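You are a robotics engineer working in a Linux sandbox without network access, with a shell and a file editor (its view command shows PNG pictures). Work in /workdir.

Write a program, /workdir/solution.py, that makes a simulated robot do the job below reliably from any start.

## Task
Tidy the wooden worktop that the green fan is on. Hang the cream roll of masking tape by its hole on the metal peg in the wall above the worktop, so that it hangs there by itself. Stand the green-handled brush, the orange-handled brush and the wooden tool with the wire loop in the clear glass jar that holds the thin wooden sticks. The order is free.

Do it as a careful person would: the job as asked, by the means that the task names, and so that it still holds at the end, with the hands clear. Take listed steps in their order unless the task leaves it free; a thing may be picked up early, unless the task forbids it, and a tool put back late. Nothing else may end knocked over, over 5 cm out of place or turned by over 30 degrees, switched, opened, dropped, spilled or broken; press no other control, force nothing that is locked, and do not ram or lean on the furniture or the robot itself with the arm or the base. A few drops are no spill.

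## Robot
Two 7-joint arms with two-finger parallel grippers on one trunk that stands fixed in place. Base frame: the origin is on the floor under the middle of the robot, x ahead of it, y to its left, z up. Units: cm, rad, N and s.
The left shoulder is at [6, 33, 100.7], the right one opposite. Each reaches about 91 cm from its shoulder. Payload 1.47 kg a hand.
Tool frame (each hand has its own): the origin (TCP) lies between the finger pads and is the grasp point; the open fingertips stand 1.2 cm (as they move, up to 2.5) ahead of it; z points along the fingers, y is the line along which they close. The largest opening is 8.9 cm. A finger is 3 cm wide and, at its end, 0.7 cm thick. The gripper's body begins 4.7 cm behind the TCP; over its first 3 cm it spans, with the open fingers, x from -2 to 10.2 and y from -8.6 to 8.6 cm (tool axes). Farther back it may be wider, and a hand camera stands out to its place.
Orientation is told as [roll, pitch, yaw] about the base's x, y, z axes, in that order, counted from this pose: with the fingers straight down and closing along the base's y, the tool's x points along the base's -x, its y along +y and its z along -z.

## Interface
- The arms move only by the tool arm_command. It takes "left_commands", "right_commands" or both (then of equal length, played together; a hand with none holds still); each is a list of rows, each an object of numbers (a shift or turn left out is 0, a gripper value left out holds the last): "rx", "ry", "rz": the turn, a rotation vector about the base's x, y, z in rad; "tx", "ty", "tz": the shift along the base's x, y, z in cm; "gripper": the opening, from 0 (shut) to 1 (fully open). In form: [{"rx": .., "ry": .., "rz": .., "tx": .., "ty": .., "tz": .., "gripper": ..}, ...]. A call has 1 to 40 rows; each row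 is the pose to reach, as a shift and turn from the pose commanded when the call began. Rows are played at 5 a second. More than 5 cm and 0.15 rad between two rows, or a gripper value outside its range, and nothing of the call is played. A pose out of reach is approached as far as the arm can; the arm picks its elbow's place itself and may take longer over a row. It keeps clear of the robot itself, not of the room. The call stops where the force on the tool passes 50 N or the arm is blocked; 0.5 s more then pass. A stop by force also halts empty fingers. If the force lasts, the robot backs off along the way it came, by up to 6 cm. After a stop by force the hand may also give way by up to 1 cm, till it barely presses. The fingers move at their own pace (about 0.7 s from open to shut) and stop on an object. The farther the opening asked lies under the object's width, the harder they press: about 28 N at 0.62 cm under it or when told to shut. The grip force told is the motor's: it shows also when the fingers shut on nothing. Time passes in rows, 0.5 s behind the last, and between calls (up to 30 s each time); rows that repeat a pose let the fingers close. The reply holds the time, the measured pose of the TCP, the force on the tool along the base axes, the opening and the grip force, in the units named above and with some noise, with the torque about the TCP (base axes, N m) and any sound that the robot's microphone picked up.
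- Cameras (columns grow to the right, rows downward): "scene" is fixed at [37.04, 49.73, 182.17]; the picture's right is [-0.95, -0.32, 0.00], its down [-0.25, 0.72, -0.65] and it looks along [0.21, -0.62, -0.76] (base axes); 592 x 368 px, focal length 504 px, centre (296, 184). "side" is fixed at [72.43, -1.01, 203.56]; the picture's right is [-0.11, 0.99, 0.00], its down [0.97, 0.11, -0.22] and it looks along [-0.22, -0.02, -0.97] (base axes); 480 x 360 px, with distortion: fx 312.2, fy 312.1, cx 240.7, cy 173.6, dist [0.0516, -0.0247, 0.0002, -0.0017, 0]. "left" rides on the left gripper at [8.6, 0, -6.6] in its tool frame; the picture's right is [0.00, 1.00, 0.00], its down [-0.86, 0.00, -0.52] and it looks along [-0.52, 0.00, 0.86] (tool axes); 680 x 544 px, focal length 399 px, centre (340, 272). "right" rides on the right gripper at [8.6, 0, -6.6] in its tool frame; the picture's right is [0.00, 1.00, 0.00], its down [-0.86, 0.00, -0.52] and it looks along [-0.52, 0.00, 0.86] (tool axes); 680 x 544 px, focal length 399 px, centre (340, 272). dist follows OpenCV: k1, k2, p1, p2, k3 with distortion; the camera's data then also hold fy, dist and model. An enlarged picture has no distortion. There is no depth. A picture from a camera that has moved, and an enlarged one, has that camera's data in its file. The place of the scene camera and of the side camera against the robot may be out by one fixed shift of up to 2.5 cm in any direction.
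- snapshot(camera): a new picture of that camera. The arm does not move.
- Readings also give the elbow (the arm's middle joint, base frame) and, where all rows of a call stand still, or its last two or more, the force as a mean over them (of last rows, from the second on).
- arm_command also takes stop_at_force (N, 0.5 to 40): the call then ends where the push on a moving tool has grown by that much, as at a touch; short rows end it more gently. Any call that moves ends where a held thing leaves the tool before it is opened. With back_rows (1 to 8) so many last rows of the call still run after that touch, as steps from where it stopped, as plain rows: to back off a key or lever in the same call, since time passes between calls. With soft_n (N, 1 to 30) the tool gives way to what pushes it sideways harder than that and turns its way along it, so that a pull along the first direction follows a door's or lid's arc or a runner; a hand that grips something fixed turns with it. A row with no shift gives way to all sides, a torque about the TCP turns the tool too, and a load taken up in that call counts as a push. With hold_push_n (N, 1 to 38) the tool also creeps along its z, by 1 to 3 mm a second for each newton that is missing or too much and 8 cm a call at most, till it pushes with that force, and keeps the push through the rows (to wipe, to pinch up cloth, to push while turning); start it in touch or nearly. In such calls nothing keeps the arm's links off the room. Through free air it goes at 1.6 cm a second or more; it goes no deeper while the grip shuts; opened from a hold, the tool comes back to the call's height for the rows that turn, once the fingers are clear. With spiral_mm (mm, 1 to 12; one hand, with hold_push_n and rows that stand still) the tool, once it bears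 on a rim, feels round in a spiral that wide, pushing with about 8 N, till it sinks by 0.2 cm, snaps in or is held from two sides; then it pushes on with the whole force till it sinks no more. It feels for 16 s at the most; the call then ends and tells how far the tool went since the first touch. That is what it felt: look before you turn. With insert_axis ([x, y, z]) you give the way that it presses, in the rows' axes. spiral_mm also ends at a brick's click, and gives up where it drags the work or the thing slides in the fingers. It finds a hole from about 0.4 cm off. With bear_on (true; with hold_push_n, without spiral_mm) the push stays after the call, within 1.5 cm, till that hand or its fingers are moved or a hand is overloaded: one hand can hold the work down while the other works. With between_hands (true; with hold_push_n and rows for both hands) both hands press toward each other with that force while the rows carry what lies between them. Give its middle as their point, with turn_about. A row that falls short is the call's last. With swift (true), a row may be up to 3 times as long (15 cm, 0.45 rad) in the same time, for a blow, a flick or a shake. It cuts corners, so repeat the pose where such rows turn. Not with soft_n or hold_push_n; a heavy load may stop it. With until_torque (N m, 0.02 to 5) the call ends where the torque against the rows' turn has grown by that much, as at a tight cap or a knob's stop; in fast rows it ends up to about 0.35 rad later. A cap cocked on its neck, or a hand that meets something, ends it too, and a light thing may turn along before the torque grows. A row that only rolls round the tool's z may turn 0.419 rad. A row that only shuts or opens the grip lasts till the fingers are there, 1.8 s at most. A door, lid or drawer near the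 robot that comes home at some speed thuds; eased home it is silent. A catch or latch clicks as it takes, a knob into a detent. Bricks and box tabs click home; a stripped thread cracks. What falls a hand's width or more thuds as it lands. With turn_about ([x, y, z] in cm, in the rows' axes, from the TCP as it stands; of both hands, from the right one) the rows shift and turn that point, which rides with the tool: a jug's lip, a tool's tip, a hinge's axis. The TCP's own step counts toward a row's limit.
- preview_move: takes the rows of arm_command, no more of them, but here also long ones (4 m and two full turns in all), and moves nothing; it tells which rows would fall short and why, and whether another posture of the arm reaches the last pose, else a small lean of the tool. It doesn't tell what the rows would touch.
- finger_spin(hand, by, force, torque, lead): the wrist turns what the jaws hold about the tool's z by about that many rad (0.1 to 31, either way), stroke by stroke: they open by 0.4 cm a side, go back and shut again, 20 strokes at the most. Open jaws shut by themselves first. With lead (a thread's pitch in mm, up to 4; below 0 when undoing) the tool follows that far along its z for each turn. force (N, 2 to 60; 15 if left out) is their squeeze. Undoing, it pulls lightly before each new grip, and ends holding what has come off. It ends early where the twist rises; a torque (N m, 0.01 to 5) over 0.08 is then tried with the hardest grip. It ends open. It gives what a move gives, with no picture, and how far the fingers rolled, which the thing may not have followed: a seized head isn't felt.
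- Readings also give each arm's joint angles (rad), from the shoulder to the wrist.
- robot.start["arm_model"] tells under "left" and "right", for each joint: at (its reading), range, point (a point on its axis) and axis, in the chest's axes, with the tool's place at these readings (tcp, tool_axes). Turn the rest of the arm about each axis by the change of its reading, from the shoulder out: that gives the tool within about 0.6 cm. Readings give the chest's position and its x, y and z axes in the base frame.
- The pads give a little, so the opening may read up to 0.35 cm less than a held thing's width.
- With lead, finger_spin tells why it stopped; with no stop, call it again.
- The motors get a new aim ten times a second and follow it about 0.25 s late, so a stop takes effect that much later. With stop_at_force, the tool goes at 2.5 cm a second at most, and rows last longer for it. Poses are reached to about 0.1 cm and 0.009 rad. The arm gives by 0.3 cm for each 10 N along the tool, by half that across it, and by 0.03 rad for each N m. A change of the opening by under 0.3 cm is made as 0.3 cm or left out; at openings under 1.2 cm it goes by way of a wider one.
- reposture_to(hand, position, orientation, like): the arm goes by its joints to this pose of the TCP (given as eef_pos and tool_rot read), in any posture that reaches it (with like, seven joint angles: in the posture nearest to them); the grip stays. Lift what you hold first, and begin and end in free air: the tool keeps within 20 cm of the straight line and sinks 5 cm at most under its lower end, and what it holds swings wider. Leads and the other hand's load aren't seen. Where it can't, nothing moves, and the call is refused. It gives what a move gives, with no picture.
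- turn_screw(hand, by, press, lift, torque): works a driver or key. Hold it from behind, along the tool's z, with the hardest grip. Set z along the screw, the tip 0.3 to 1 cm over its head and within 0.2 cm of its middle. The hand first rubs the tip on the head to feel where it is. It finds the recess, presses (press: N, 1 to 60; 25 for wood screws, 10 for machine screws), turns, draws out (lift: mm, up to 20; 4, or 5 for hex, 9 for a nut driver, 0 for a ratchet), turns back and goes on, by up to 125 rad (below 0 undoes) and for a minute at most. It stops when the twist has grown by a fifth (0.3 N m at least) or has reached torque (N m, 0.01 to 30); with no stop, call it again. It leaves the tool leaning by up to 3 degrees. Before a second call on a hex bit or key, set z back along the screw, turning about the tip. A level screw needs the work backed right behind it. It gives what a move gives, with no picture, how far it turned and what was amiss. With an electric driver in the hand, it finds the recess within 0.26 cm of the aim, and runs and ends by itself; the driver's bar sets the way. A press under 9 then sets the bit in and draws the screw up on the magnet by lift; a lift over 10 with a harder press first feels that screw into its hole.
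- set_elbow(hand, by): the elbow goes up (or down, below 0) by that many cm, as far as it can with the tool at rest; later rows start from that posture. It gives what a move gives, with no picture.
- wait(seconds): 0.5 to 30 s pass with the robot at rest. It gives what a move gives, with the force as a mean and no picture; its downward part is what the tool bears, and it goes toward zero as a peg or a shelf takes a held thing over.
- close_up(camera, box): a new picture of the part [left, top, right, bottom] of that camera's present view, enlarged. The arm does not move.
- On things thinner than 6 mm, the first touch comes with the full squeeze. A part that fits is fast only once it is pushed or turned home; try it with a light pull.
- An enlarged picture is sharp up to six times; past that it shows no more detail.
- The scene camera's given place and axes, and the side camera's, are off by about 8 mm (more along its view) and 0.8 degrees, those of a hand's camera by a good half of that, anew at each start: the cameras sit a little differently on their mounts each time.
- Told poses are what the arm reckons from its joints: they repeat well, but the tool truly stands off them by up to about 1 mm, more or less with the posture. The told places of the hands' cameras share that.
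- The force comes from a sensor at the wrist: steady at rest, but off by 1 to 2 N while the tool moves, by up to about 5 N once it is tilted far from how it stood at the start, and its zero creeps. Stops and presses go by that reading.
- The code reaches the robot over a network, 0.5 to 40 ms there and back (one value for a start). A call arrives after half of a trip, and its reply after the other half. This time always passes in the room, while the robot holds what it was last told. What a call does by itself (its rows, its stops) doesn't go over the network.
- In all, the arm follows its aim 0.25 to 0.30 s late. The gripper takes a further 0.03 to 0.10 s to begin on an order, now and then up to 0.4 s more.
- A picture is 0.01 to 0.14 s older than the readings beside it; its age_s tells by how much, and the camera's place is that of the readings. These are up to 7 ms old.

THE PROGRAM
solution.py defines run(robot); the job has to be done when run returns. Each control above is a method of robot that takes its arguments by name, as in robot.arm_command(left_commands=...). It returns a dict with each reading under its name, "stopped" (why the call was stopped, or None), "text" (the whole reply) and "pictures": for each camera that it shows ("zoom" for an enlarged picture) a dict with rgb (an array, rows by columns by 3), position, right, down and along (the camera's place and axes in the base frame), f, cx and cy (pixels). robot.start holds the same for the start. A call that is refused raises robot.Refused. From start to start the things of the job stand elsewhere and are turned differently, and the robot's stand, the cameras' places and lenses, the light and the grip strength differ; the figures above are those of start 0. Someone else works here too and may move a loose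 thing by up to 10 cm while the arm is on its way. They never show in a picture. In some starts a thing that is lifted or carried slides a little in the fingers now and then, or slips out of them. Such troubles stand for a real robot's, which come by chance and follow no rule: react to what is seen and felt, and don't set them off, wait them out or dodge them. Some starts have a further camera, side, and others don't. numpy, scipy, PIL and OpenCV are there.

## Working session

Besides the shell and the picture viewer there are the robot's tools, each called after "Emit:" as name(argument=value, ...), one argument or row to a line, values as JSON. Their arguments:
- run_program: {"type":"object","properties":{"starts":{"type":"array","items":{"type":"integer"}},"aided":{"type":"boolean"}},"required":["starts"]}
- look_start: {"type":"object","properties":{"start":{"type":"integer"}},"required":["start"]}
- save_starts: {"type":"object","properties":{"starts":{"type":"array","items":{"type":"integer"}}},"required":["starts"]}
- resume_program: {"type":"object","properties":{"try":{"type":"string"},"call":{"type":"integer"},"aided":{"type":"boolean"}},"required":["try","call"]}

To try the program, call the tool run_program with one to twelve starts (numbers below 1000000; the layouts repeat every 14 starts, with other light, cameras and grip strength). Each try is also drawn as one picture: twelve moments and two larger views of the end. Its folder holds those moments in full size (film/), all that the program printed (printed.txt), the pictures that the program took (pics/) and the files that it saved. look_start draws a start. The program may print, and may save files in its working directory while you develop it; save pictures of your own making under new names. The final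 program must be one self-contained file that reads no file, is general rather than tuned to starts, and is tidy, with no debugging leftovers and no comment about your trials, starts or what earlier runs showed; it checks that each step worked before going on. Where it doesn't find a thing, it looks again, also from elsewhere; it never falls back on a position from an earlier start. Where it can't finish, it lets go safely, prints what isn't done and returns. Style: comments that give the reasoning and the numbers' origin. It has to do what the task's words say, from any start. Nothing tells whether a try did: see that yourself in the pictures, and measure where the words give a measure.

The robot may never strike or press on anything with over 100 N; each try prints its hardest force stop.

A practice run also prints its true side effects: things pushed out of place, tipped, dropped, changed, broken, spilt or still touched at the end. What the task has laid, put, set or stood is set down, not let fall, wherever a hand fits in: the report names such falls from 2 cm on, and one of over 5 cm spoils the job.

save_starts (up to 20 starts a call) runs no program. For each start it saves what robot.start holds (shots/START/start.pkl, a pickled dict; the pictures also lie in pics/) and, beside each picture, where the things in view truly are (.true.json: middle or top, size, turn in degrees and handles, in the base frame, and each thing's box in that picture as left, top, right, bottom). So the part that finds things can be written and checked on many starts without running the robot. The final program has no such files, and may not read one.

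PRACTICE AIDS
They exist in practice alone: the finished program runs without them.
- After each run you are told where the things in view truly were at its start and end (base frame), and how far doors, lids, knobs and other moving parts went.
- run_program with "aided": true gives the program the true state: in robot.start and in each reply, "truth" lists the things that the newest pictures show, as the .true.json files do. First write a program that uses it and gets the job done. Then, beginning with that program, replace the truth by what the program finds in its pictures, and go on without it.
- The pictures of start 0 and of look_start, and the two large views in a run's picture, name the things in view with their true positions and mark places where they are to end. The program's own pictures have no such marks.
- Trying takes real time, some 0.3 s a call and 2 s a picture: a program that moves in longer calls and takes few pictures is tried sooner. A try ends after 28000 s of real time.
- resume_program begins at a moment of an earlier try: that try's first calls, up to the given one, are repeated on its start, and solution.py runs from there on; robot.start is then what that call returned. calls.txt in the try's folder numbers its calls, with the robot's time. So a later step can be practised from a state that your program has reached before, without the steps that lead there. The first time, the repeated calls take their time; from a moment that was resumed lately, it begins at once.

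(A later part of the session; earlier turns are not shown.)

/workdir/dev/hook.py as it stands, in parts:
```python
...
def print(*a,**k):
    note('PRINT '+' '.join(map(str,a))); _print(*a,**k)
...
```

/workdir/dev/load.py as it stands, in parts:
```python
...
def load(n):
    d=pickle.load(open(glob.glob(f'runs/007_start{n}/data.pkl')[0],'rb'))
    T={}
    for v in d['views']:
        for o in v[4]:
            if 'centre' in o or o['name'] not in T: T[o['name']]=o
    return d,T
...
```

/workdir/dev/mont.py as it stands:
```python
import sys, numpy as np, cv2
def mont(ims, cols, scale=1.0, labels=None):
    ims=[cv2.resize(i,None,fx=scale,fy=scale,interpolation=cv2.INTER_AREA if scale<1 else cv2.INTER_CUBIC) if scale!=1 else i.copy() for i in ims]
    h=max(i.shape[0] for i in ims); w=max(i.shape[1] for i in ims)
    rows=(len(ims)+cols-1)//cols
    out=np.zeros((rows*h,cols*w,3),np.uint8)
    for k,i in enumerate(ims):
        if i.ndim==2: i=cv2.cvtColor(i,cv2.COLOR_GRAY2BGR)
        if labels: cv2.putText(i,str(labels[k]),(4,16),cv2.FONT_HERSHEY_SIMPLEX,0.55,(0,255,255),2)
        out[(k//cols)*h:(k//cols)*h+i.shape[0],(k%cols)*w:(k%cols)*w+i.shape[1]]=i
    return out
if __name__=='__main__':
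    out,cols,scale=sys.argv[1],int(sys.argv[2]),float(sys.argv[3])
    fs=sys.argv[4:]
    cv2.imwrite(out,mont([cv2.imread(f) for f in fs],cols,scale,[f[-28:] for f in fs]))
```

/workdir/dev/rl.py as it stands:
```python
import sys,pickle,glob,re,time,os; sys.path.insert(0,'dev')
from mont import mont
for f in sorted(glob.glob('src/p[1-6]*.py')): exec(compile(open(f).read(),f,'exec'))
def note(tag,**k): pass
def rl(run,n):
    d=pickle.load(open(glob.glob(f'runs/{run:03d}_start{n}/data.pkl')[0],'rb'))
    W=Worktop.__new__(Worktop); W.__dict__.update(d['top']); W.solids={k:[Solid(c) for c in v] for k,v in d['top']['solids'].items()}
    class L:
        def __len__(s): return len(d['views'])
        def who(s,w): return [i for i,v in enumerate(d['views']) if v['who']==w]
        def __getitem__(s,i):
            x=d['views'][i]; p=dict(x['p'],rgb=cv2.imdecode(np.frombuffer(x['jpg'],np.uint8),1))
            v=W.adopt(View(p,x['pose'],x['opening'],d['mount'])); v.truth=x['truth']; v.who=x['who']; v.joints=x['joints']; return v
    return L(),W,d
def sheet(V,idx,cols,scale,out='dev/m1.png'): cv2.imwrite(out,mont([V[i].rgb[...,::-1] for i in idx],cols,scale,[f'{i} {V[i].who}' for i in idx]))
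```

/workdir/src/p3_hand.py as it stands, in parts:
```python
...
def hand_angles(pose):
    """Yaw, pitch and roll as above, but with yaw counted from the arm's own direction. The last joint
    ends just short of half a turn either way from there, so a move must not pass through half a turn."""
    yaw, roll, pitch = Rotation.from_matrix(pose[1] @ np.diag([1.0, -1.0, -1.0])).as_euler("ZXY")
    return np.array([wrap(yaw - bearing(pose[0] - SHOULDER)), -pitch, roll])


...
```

```bash
cd /workdir && for n in 30 31 32; do echo == $n; grep -v -E "straighten|tool held|touch:|jar top|roll look" runs/011_start$n/log.txt | cut -c1-210 | grep -E "PRINT|preview|stands|inserted|look|sides|grasp|survey|end|EXC|STOP"; done
```

```text
== 30
   33 c23 v6 survey: roll=[53.8,-27.0,87.1] jar=[49.8,-45.95,87.1] js=0.35 wire=[57.59,-36.02,87.55] gree=[40.62,3.69,87.39] oran=[38.0,-27.41,87.39]
   65 c34 v9 PRINT roll of tape: no clear way for the arm: 
  105 c58 v15 survey: roll=[53.8,-27.0,87.1] jar=[49.8,-45.95,87.1] js=0.31 wire=[57.57,-36.04,87.55] gree=[40.61,3.71,87.39] oran=[38.01,-27.46,87.39]
  126 c63 v15 grasp: tool=wire loop tool s=7.50 jar=False ang=[0.67,45.0,0.0] op=2.33 room=1.75 j=[0.02,-0.29,-0.09,2.91,0.02,-0.26,-0.04]
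  126 c64 v16 tool look: s=0.78 foot=[57.56,-35.92,87.55] yaw=178.20
  134 c68 v17 tool look: s=0.84 foot=[57.58,-35.85,87.55] yaw=177.88
  166 c84 v18 grasp: tool=wire loop tool s=8.80 jar=True ang=[49.63,55.0,0.0] op=2.25 room=3.51 j=[0.58,-0.43,-0.33,2.8,1.2,0.85,-2.16]
  166 c85 v19 tool look: s=0.90 foot=[34.71,-0.53,87.55] yaw=-90.95
  173 c89 v20 tool look: s=0.85 foot=[34.7,-0.46,87.55] yaw=-89.85
  188 c99 v23 sides: best=[[70.0,35.0],[80.0,37.0],[60.0,37.0],[50.0,41.0]]
  196 c105 v25 PRINT wire loop tool: the wire loop tool is not seen in the hand: 
  254 c137 v31 survey: roll=[53.8,-27.0,87.1] jar=[49.8,-46.0,87.1] js=0.37 wire=[34.67,-0.6,87.55] gree=[40.59,3.73,87.39] oran=[38.02,-27.41,87.39]
  274 c142 v31 grasp: tool=green brush s=12.70 jar=True ang=[91.59,45.0,0.0] op=2.15 room=2.44 j=[0.18,0.29,0.05,1.91,0.74,1.33,-2.24]
  274 c143 v32 tool look: s=0.90 foot=[40.62,3.76,87.39] yaw=-57.19
  281 c147 v33 tool look: s=0.89 foot=[40.6,3.76,87.39] yaw=-57.32
  293 c156 v36 sides: best=[[70.0,33.0],[80.0,34.0],[60.0,35.0],[90.0,39.0]]
  309 c164 v39 inserted: side=70.00 touched=True foot=[0.72,1.62,0.46] depth=11.32 js=0.44 jd=[0.05,-0.15,0.0]
  315 c167 v39 PRINT green brush: no clear way for the arm: 
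  348 c189 v45 survey: roll=[53.8,-27.0,87.1] jar=[49.8,-45.95,87.1] js=0.32 wire=[34.72,-0.54,87.55] oran=[38.0,-27.43,87.39]
  374 c195 v45 grasp: tool=orange brush s=12.70 jar=True ang=[-134.99,55.0,0.0] op=2.15 room=4.00 j=[0.76,0.5,-0.02,1.64,-0.44,1.86,2.69]
  374 c196 v46 tool look: s=0.88 foot=[37.94,-27.5,87.39] yaw=72.39
  381 c200 v47 tool look: s=0.86 foot=[37.96,-27.46,87.39] yaw=72.52
  404 c211 v50 sides: best=[[60.0,37.0],[70.0,38.0],[50.0,40.0],[80.0,44.0]]
  422 c219 v53 inserted: side=60.00 touched=True foot=[0.82,1.62,0.41] depth=11.40 js=0.37 jd=[0.0,-0.15,0.0]
  427 c222 v53 PRINT orange brush: no clear way for the arm: 
  434 c226 v54 PRINT Not done: the roll of tape is not in its place.: 
  434 c226 v54 PRINT Not done: the wire loop tool is not in its place.: 
  434 c226 v54 PRINT Not done: the green brush is not in its place.: 
  434 c226 v54 PRINT Not done: the orange brush is not in its place.: 
  434 c226 v54 end: real=543.71
== 31
   35 c24 v6 survey: roll=[53.84,-21.97,87.08] jar=[49.84,-40.97,87.08] js=0.35 wire=[57.32,-43.46,87.53] gree=[28.54,5.88,87.37] oran=[56.63,9.28,87.37]
  153 c73 v15 grasp: tool=wire loop tool s=4.50 jar=False ang=[-64.19,60.0,0.0] op=3.23 room=0.61 j=[0.49,0.26,-0.25,2.12,-1.2,1.09,2.25]
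  153 c74 v16 tool look: s=0.36 foot=None yaw=None
  153 c74 v16 PRINT wire loop tool: the wire loop tool is no longer where it was seen: 
  192 c98 v22 survey: roll=None jar=[49.89,-41.02,87.08] js=0.31 wire=[57.35,-43.36,87.53] gree=[28.5,5.85,87.37] oran=[56.6,9.28,87.37]
  215 c104 v22 grasp: tool=green brush s=8.50 jar=False ang=[-48.64,-0.0,0.0] op=2.18 room=4.00 j=[0.84,0.14,0.06,2.0,-0.01,1.0,0.85]
  215 c105 v23 tool look: s=0.90 foot=[28.35,5.86,87.37] yaw=2.95
  222 c109 v24 tool look: s=0.88 foot=[28.26,5.83,87.37] yaw=3.05
  264 c126 v25 grasp: tool=green brush s=12.70 jar=True ang=[-50.56,55.0,0.0] op=2.15 room=4.00 j=[0.62,-0.2,0.13,2.61,-1.33,0.9,2.22]
  264 c127 v26 tool look: s=0.85 foot=[56.88,-22.71,87.37] yaw=152.76
  271 c131 v27 tool look: s=0.83 foot=[56.91,-22.75,87.37] yaw=152.47
  290 c141 v30 sides: best=[[60.0,19.0],[50.0,21.0],[70.0,21.0],[80.0,26.0]]
  305 c149 v33 inserted: side=60.00 touched=True foot=[0.86,1.57,0.42] depth=11.40 js=0.40 jd=[0.2,0.0,0.0]
  311 c152 v33 PRINT green brush: no clear way for the arm: 
  344 c174 v39 survey: roll=None jar=[49.84,-41.02,87.08] js=0.36 wire=[57.28,-43.34,87.53] oran=[56.55,9.3,87.37]
  368 c180 v39 grasp: tool=orange brush s=8.50 jar=False ang=[133.53,-30.0,0.0] op=2.18 room=2.00 j=[0.72,0.66,-0.02,1.36,-0.52,0.86,-1.93]
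  368 c181 v40 tool look: s=0.82 foot=[57.15,9.11,87.37] yaw=-12.19
  375 c185 v41 tool look: s=0.71 foot=[57.29,9.11,87.37] yaw=-12.17
  414 c203 v42 grasp: tool=orange brush s=12.70 jar=True ang=[-50.97,55.0,0.0] op=2.15 room=4.00 j=[0.73,-0.29,0.1,2.7,-1.29,0.93,2.23]
  414 c204 v43 tool look: s=0.89 foot=[55.09,-23.09,87.37] yaw=153.96
  423 c208 v43 grasp: tool=orange brush s=12.70 jar=True ang=[-49.55,55.0,0.0] op=2.15 room=4.00 j=[0.72,-0.28,0.06,2.68,-1.32,0.91,2.21]
  423 c209 v44 tool look: s=0.89 foot=[55.08,-23.09,87.37] yaw=154.01
  430 c213 v45 tool look: s=0.86 foot=[55.12,-23.09,87.37] yaw=154.21
  449 c223 v48 sides: best=[[50.0,21.0],[60.0,22.0],[40.0,25.0],[70.0,28.0]]
  465 c231 v51 inserted: side=50.00 touched=True foot=[0.84,1.04,0.43] depth=11.40 js=0.34 jd=[0.15,0.05,0.0]
  470 c234 v51 PRINT orange brush: no clear way for the arm: 
  502 c256 v57 survey: roll=None jar=[49.84,-40.97,87.08] js=0.30 wire=[57.22,-43.39,87.53]
  529 c261 v57 grasp: tool=wire loop tool s=4.50 jar=False ang=[-64.96,45.0,-0.0] op=3.04 room=0.29 j=[0.16,0.19,0.0,2.09,-0.98,0.99,2.02]
  529 c262 v58 tool look: s=0.33 foot=None yaw=None
  529 c262 v58 PRINT wire loop tool: the wire loop tool is no longer where it was seen: 
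  537 c266 v59 PRINT Not done: the green brush is not in its place.: 
  537 c266 v59 PRINT Not done: the orange brush is not in its place.: 
  537 c266 v59 PRINT Not done: the wire loop tool is not in its place.: 
  537 c266 v59 end: real=624.48
== 32
   33 c23 v6 survey: roll=[53.8,-26.94,87.05] jar=[49.85,-45.94,87.05] js=0.37 wire=[48.78,-35.48,87.5] gree=[30.39,-9.41,87.34] oran=[41.37,0.49,87.34]
   64 c34 v9 PRINT roll of tape: no clear way for the arm: 
  104 c58 v15 survey: roll=[53.8,-26.99,87.05] jar=[49.8,-45.94,87.05] js=0.31 wire=[48.75,-35.45,87.5] gree=[30.37,-9.39,87.34] oran=[41.39,0.49,87.34]
  128 c63 v15 grasp: tool=wire loop tool s=2.50 jar=False ang=[156.94,-30.0,0.0] op=2.37 room=1.96 j=[-0.35,-0.27,0.3,2.62,-0.44,0.32,-2.32]
  128 c64 v16 tool look: s=0.70 foot=[49.03,-35.62,87.5] yaw=-27.39
  135 c68 v17 tool look: s=0.38 foot=None yaw=None
  135 c68 v17 PRINT wire loop tool: the wire loop tool is no longer where it was seen: 
  179 c93 v23 survey: roll=[53.8,-26.99,87.05] jar=[49.8,-45.94,87.05] js=0.37 wire=[48.74,-35.42,87.5] gree=[30.34,-9.43,87.34] oran=[41.35,0.46,87.34]
  203 c99 v23 grasp: tool=green brush s=8.50 jar=False ang=[-44.99,-0.0,0.0] op=2.18 room=4.00 j=[0.55,-0.2,0.04,2.39,0.01,0.94,0.78]
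  203 c100 v24 tool look: s=0.89 foot=[30.22,-9.37,87.34] yaw=-11.28
  210 c104 v25 tool look: s=0.86 foot=[30.25,-9.33,87.34] yaw=-11.31
  252 c121 v26 grasp: tool=green brush s=12.70 jar=True ang=[-50.41,55.0,-0.0] op=2.15 room=4.00 j=[0.69,-0.17,0.13,2.57,-1.33,0.89,2.21]
  252 c122 v27 tool look: s=0.88 foot=[57.08,-18.26,87.34] yaw=157.62
  259 c126 v28 tool look: s=0.86 foot=[57.07,-18.24,87.34] yaw=157.39
  278 c136 v31 sides: best=[[80.0,41.0],[90.0,41.0],[70.0,45.0],[100.0,48.0]]
  295 c145 v34 inserted: side=80.00 touched=True foot=[0.4,1.79,0.41] depth=11.40 js=0.44 jd=[0.05,-0.05,0.0]
  301 c148 v34 PRINT green brush: no clear way for the arm: 
  335 c171 v40 survey: roll=[53.8,-26.99,87.05] jar=[49.85,-45.99,87.05] js=0.30 wire=[48.72,-35.47,87.5] oran=[41.35,0.48,87.34]
  359 c177 v40 grasp: tool=orange brush s=8.50 jar=False ang=[-58.24,-0.0,0.0] op=2.18 room=4.00 j=[0.54,0.23,0.08,1.89,-0.02,1.02,1.03]
  359 c178 v41 tool look: s=0.90 foot=[41.26,0.6,87.34] yaw=-23.59
  366 c182 v42 tool look: s=0.90 foot=[41.22,0.62,87.34] yaw=-23.60
  409 c199 v43 grasp: tool=orange brush s=12.70 jar=True ang=[-50.41,55.0,-0.0] op=2.15 room=4.00 j=[0.68,-0.17,0.13,2.58,-1.34,0.88,2.22]
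  409 c200 v44 tool look: s=0.92 foot=[57.05,-18.22,87.34] yaw=157.53
  417 c204 v45 tool look: s=0.90 foot=[57.05,-18.2,87.34] yaw=157.46
  437 c214 v48 sides: best=[[80.0,33.0],[90.0,35.0],[70.0,36.0],[100.0,41.0]]
  453 c222 v51 inserted: side=80.00 touched=True foot=[0.21,1.73,0.41] depth=11.40 js=0.41 jd=[0.05,-0.05,0.0]
  458 c225 v51 PRINT orange brush: no clear way for the arm: 
  465 c229 v52 PRINT Not done: the roll of tape is not in its place.: 
  465 c229 v52 PRINT Not done: the wire loop tool is not in its place.: 
  465 c229 v52 PRINT Not done: the green brush is not in its place.: 
  465 c229 v52 PRINT Not done: the orange brush is not in its place.: 
  465 c229 v52 end: real=549.87
```

```bash
cd /workdir && grep -E "held|in hand" runs/011_start30/log.txt | head -14 | cut -c1-150; cat > dev/t1.py <<'E'
exec(open('dev/rl.py').read())
ims=[];lab=[]
for n,idx in ((30,(24,25)),(31,(16,58)),(32,(16,17))):
    V,W,d=rl(11,n)
    for i in idx: ims.append(V[i].rgb[...,::-1]); lab.append(f'{n}/{i} {V[i].who}')
    if n!=31: 
        for i in (7,8,9): print(n,i,V[i].who,np.round(V[i].tool_pose[0],1),np.round(np.degrees(hand_angles(V[i].tool_pose))))
cv2.imwrite('dev/m1.png',mont(ims,3,0.7,lab))
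E
python dev/t1.py
```

```text
  151 c77 v18    truth in hand loop: at=[0.07,-0.05,3.39] yaw=-91.00 tilt=1
  178 c93 v21    truth in hand loop: at=[0.54,-0.01,4.65] yaw=-91.00 tilt=1
  178 c93 v21 tool held: gain=0.68 start=-0.50 end=-0.05 skew=-0.23 step=0.16
  178 c93 v21    est in hand: at=[0.79,-0.06,4.63] w=0.70
  188 c98 v22    truth in hand loop: at=[0.49,0.01,4.68] yaw=-94.00 tilt=26
  188 c99 v23    truth in hand loop: at=[0.49,0.01,4.68] yaw=-94.00 tilt=26
  188 c99 v23 tool held: gain=0.51 start=-0.40 end=0.05 skew=0.14 step=0.19
  188 c99 v23    est in hand: at=[0.88,-0.03,4.49] w=0.70
  194 c103 v24    truth in hand loop: at=[0.56,-0.04,4.7] yaw=59.00 tilt=93
  194 c103 v24 tool held: gain=0.22 start=0.65 end=0.05 skew=0.04 step=0.17
  194 c103 v24    est in hand: at=[0.67,-0.01,4.6] w=0.70
  196 c105 v25    truth in hand loop: at=[0.55,0.0,4.64] yaw=-92.00 tilt=87
  196 c105 v25 tool held: gain=0.45 start=-2.40 end=1.50 skew=-0.06 step=0.14
  196 c106 v26    truth in hand loop: at=[0.55,0.0,4.64] yaw=-92.00 tilt=87
30 7 look_at_wall [ 52.7  -7.8 132.6] [149. -56.   0.]
30 8 look_at_wall [ 50.5 -13.5 132.7] [119. -56.   0.]
30 9 look_at_wall [ 63.4  -2.2 126.2] [158. -72.  -0.]
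32 7 look_at_wall [ 52.5  -7.7 132.6] [149. -56.  -0.]
32 8 look_at_wall [ 50.4 -13.4 132.6] [119. -57.  -0.]
32 9 look_at_wall [ 63.2  -2.1 126.2] [157. -72.   0.]
```

View /workdir/dev/m1.png

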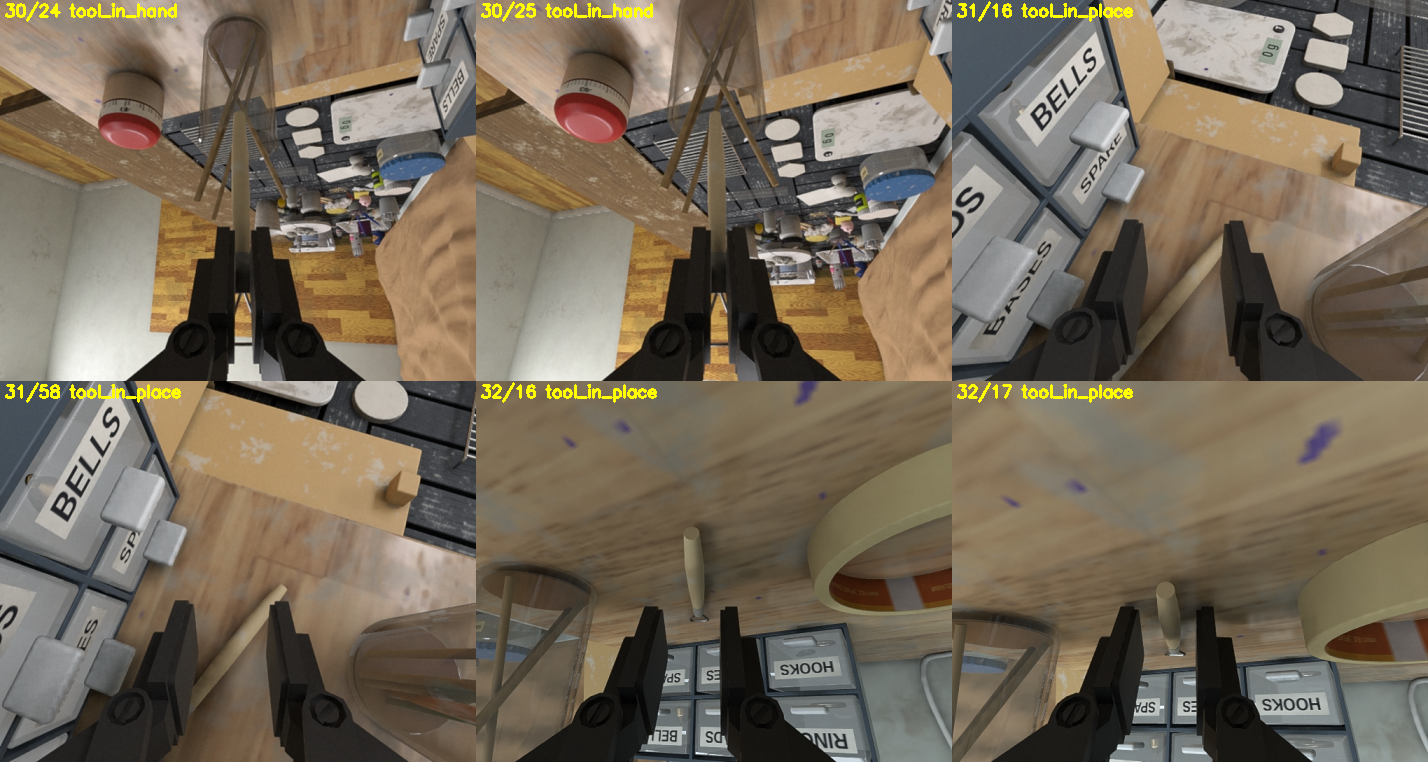

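```bash
cd /workdir && ls dev shots shots/3 shots/3/pics && cat dev/load.py | head -30 && python - <<'E'
import json,glob,numpy as np
for n in range(20):
    T={}
    for f in glob.glob(f'shots/{n}/pics/*.true.json'):
        j=json.load(open(f)); 
        for o in (j if isinstance(j,list) else j.get('things',j.get('truth'))): T.setdefault(o['name'],o)
    def g(k): 
        o=T.get(k); return None if o is None else (o.get('centre',o.get('top'))[:2],o.get('yaw'))
    print(n,[g(k) for k in ('masking tape roll','wire loop tool','worn green brush','worn orange brush')])
E
```

```text
dev:
base.py
base2.py
build.py
cal14.pkl
cal15.pkl
cal16.pkl
cal17.pkl
cal18.pkl
cal19.pkl
cal20.pkl
cal21.pkl
cal22.pkl
cal23.pkl
cal24.pkl
cal25.pkl
g.py
hook.py
inhand.py
load.py
m1.png
m2.png
mont.py
rl.py
src_bak1
t.py
t1.py
t2.py

shots:
0
1
10
11
12
13
14
15
16
17
18
19
2
3
4
5
6
7
8
9

shots/3:
pics
start.pkl

shots/3/pics:
000_left.json
000_left.png
000_left.true.json
000_right.json
000_right.png
000_right.true.json
000_scene.json
000_scene.png
000_scene.true.json
000_side.json
000_side.png
000_side.true.json
import sys,pickle,glob,re; sys.path.insert(0,'dev')
from mont import mont
for f in sorted(glob.glob('src/p[1-3]*.py')): exec(compile(open(f).read(),f,'exec'))
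def load(n):
    d=pickle.load(open(glob.glob(f'runs/007_start{n}/data.pkl')[0],'rb'))
    T={}
    for v in d['views']:
        for o in v[4]:
            if 'centre' in o or o['name'] not in T: T[o['name']]=o
    return d,T
import time,os
def start_view(d):
    s=d['start']; R=Rotation.from_euler('xyz',s['right_tool_rot']).as_matrix()@FINGERS_DOWN
    return View(s['pictures']['right'],(np.array(s['right_eef_pos']),R),s['right_gripper_width'],np.zeros(6))
def views_of(d,mount=np.zeros(6)):
    V={'first':start_view(d)}; V['first'].set_mount(mount)
    for tag,p,w,pose,_ in d['views']: V[tag]=View(p,pose,w,mount)
    return V
SUR=['first','second','s1','s2','s3','s4','s5']
STARTS=list(range(14,26))
def cal(n):
    d,T=load(n); mount,z,marks=pickle.load(open(f'dev/cal{n}.pkl','rb'))
    return views_of(d,mount),T,z,marks
0 [([58.8, -27.0], -90.0), ([46.2, -37.4], 149.0), ([53.2, -17.9], -166.0), ([47.6, 1.0], 127.0)]
1 [([53.8, -22.0], -90.0), ([59.6, -38.8], 110.0), ([47.1, 6.1], 144.0), ([34.9, -13.6], 7.0)]
2 [([53.8, -27.0], -90.0), ([51.8, -35.7], 178.0), ([44.9, -3.0], 123.0), ([40.4, -19.9], -108.0)]
3 [([53.8, -22.0], -90.0), ([59.2, -37.9], 70.0), ([36.4, 6.2], -177.0), ([64.1, 7.6], 168.0)]
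4 [([53.8, -27.0], -90.0), ([53.8, -38.0], -29.0), ([38.2, -11.0], 168.0), ([48.7, -2.7], 156.0)]
5 [([53.8, -32.0], -90.0), ([57.8, -46.1], -90.0), ([42.4, -24.8], 90.0), ([54.6, -2.8], 8.0)]
6 [([48.8, -22.0], -90.0), ([50.5, -32.7], -145.0), ([36.8, 4.6], 90.0), ([50.8, -1.0], 109.0)]
7 [([48.8, -27.0], -90.0), ([60.9, -23.1], -21.0), ([49.1, -9.0], 133.0), ([40.0, 1.0], 170.0)]
8 [([53.8, -22.0], -90.0), ([40.5, -22.5], -82.0), ([51.8, 5.7], -168.0), ([31.1, -8.8], 134.0)]
9 [([53.8, -22.0], -90.0), ([55.8, -32.9], 18.0), ([36.5, -9.6], -173.0), ([54.7, -5.1], 77.0)]
10 [([58.8, -22.0], -90.0), ([62.5, -32.4], -36.0), ([58.1, -4.6], 71.0), ([41.3, -4.6], 79.0)]
11 [([53.8, -22.0], -90.0), ([37.6, -33.2], -28.0), ([52.4, 5.1], -104.0), ([32.2, -3.6], 160.0)]
12 [([48.8, -27.0], -90.0), ([62.0, -25.0], -177.0), ([36.0, 2.7], -13.0), ([51.5, -4.1], -116.0)]
13 [([53.8, -22.0], -90.0), ([52.0, -31.9], 174.0), ([42.3, 5.0], 82.0), ([44.7, -14.1], -78.0)]
14 [([58.8, -27.0], -90.0), ([46.2, -37.4], 149.0), ([53.2, -17.9], -166.0), ([47.6, 1.0], 127.0)]
15 [([53.8, -22.0], -90.0), ([59.6, -38.8], 110.0), ([47.1, 6.1], 144.0), ([34.9, -13.6], 7.0)]
16 [([53.8, -27.0], -90.0), ([51.8, -35.7], 178.0), ([44.9, -3.0], 123.0), ([40.4, -19.9], -108.0)]
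17 [([53.8, -22.0], -90.0), ([59.2, -37.9], 70.0), ([36.4, 6.2], -177.0), ([64.1, 7.6], 168.0)]
18 [([53.8, -27.0], -90.0), ([53.8, -38.0], -29.0), ([38.2, -11.0], 168.0), ([48.7, -2.7], 156.0)]
19 [([53.8, -32.0], -90.0), ([57.8, -46.1], -90.0), ([42.4, -24.8], 90.0), ([54.6, -2.8], 8.0)]
```

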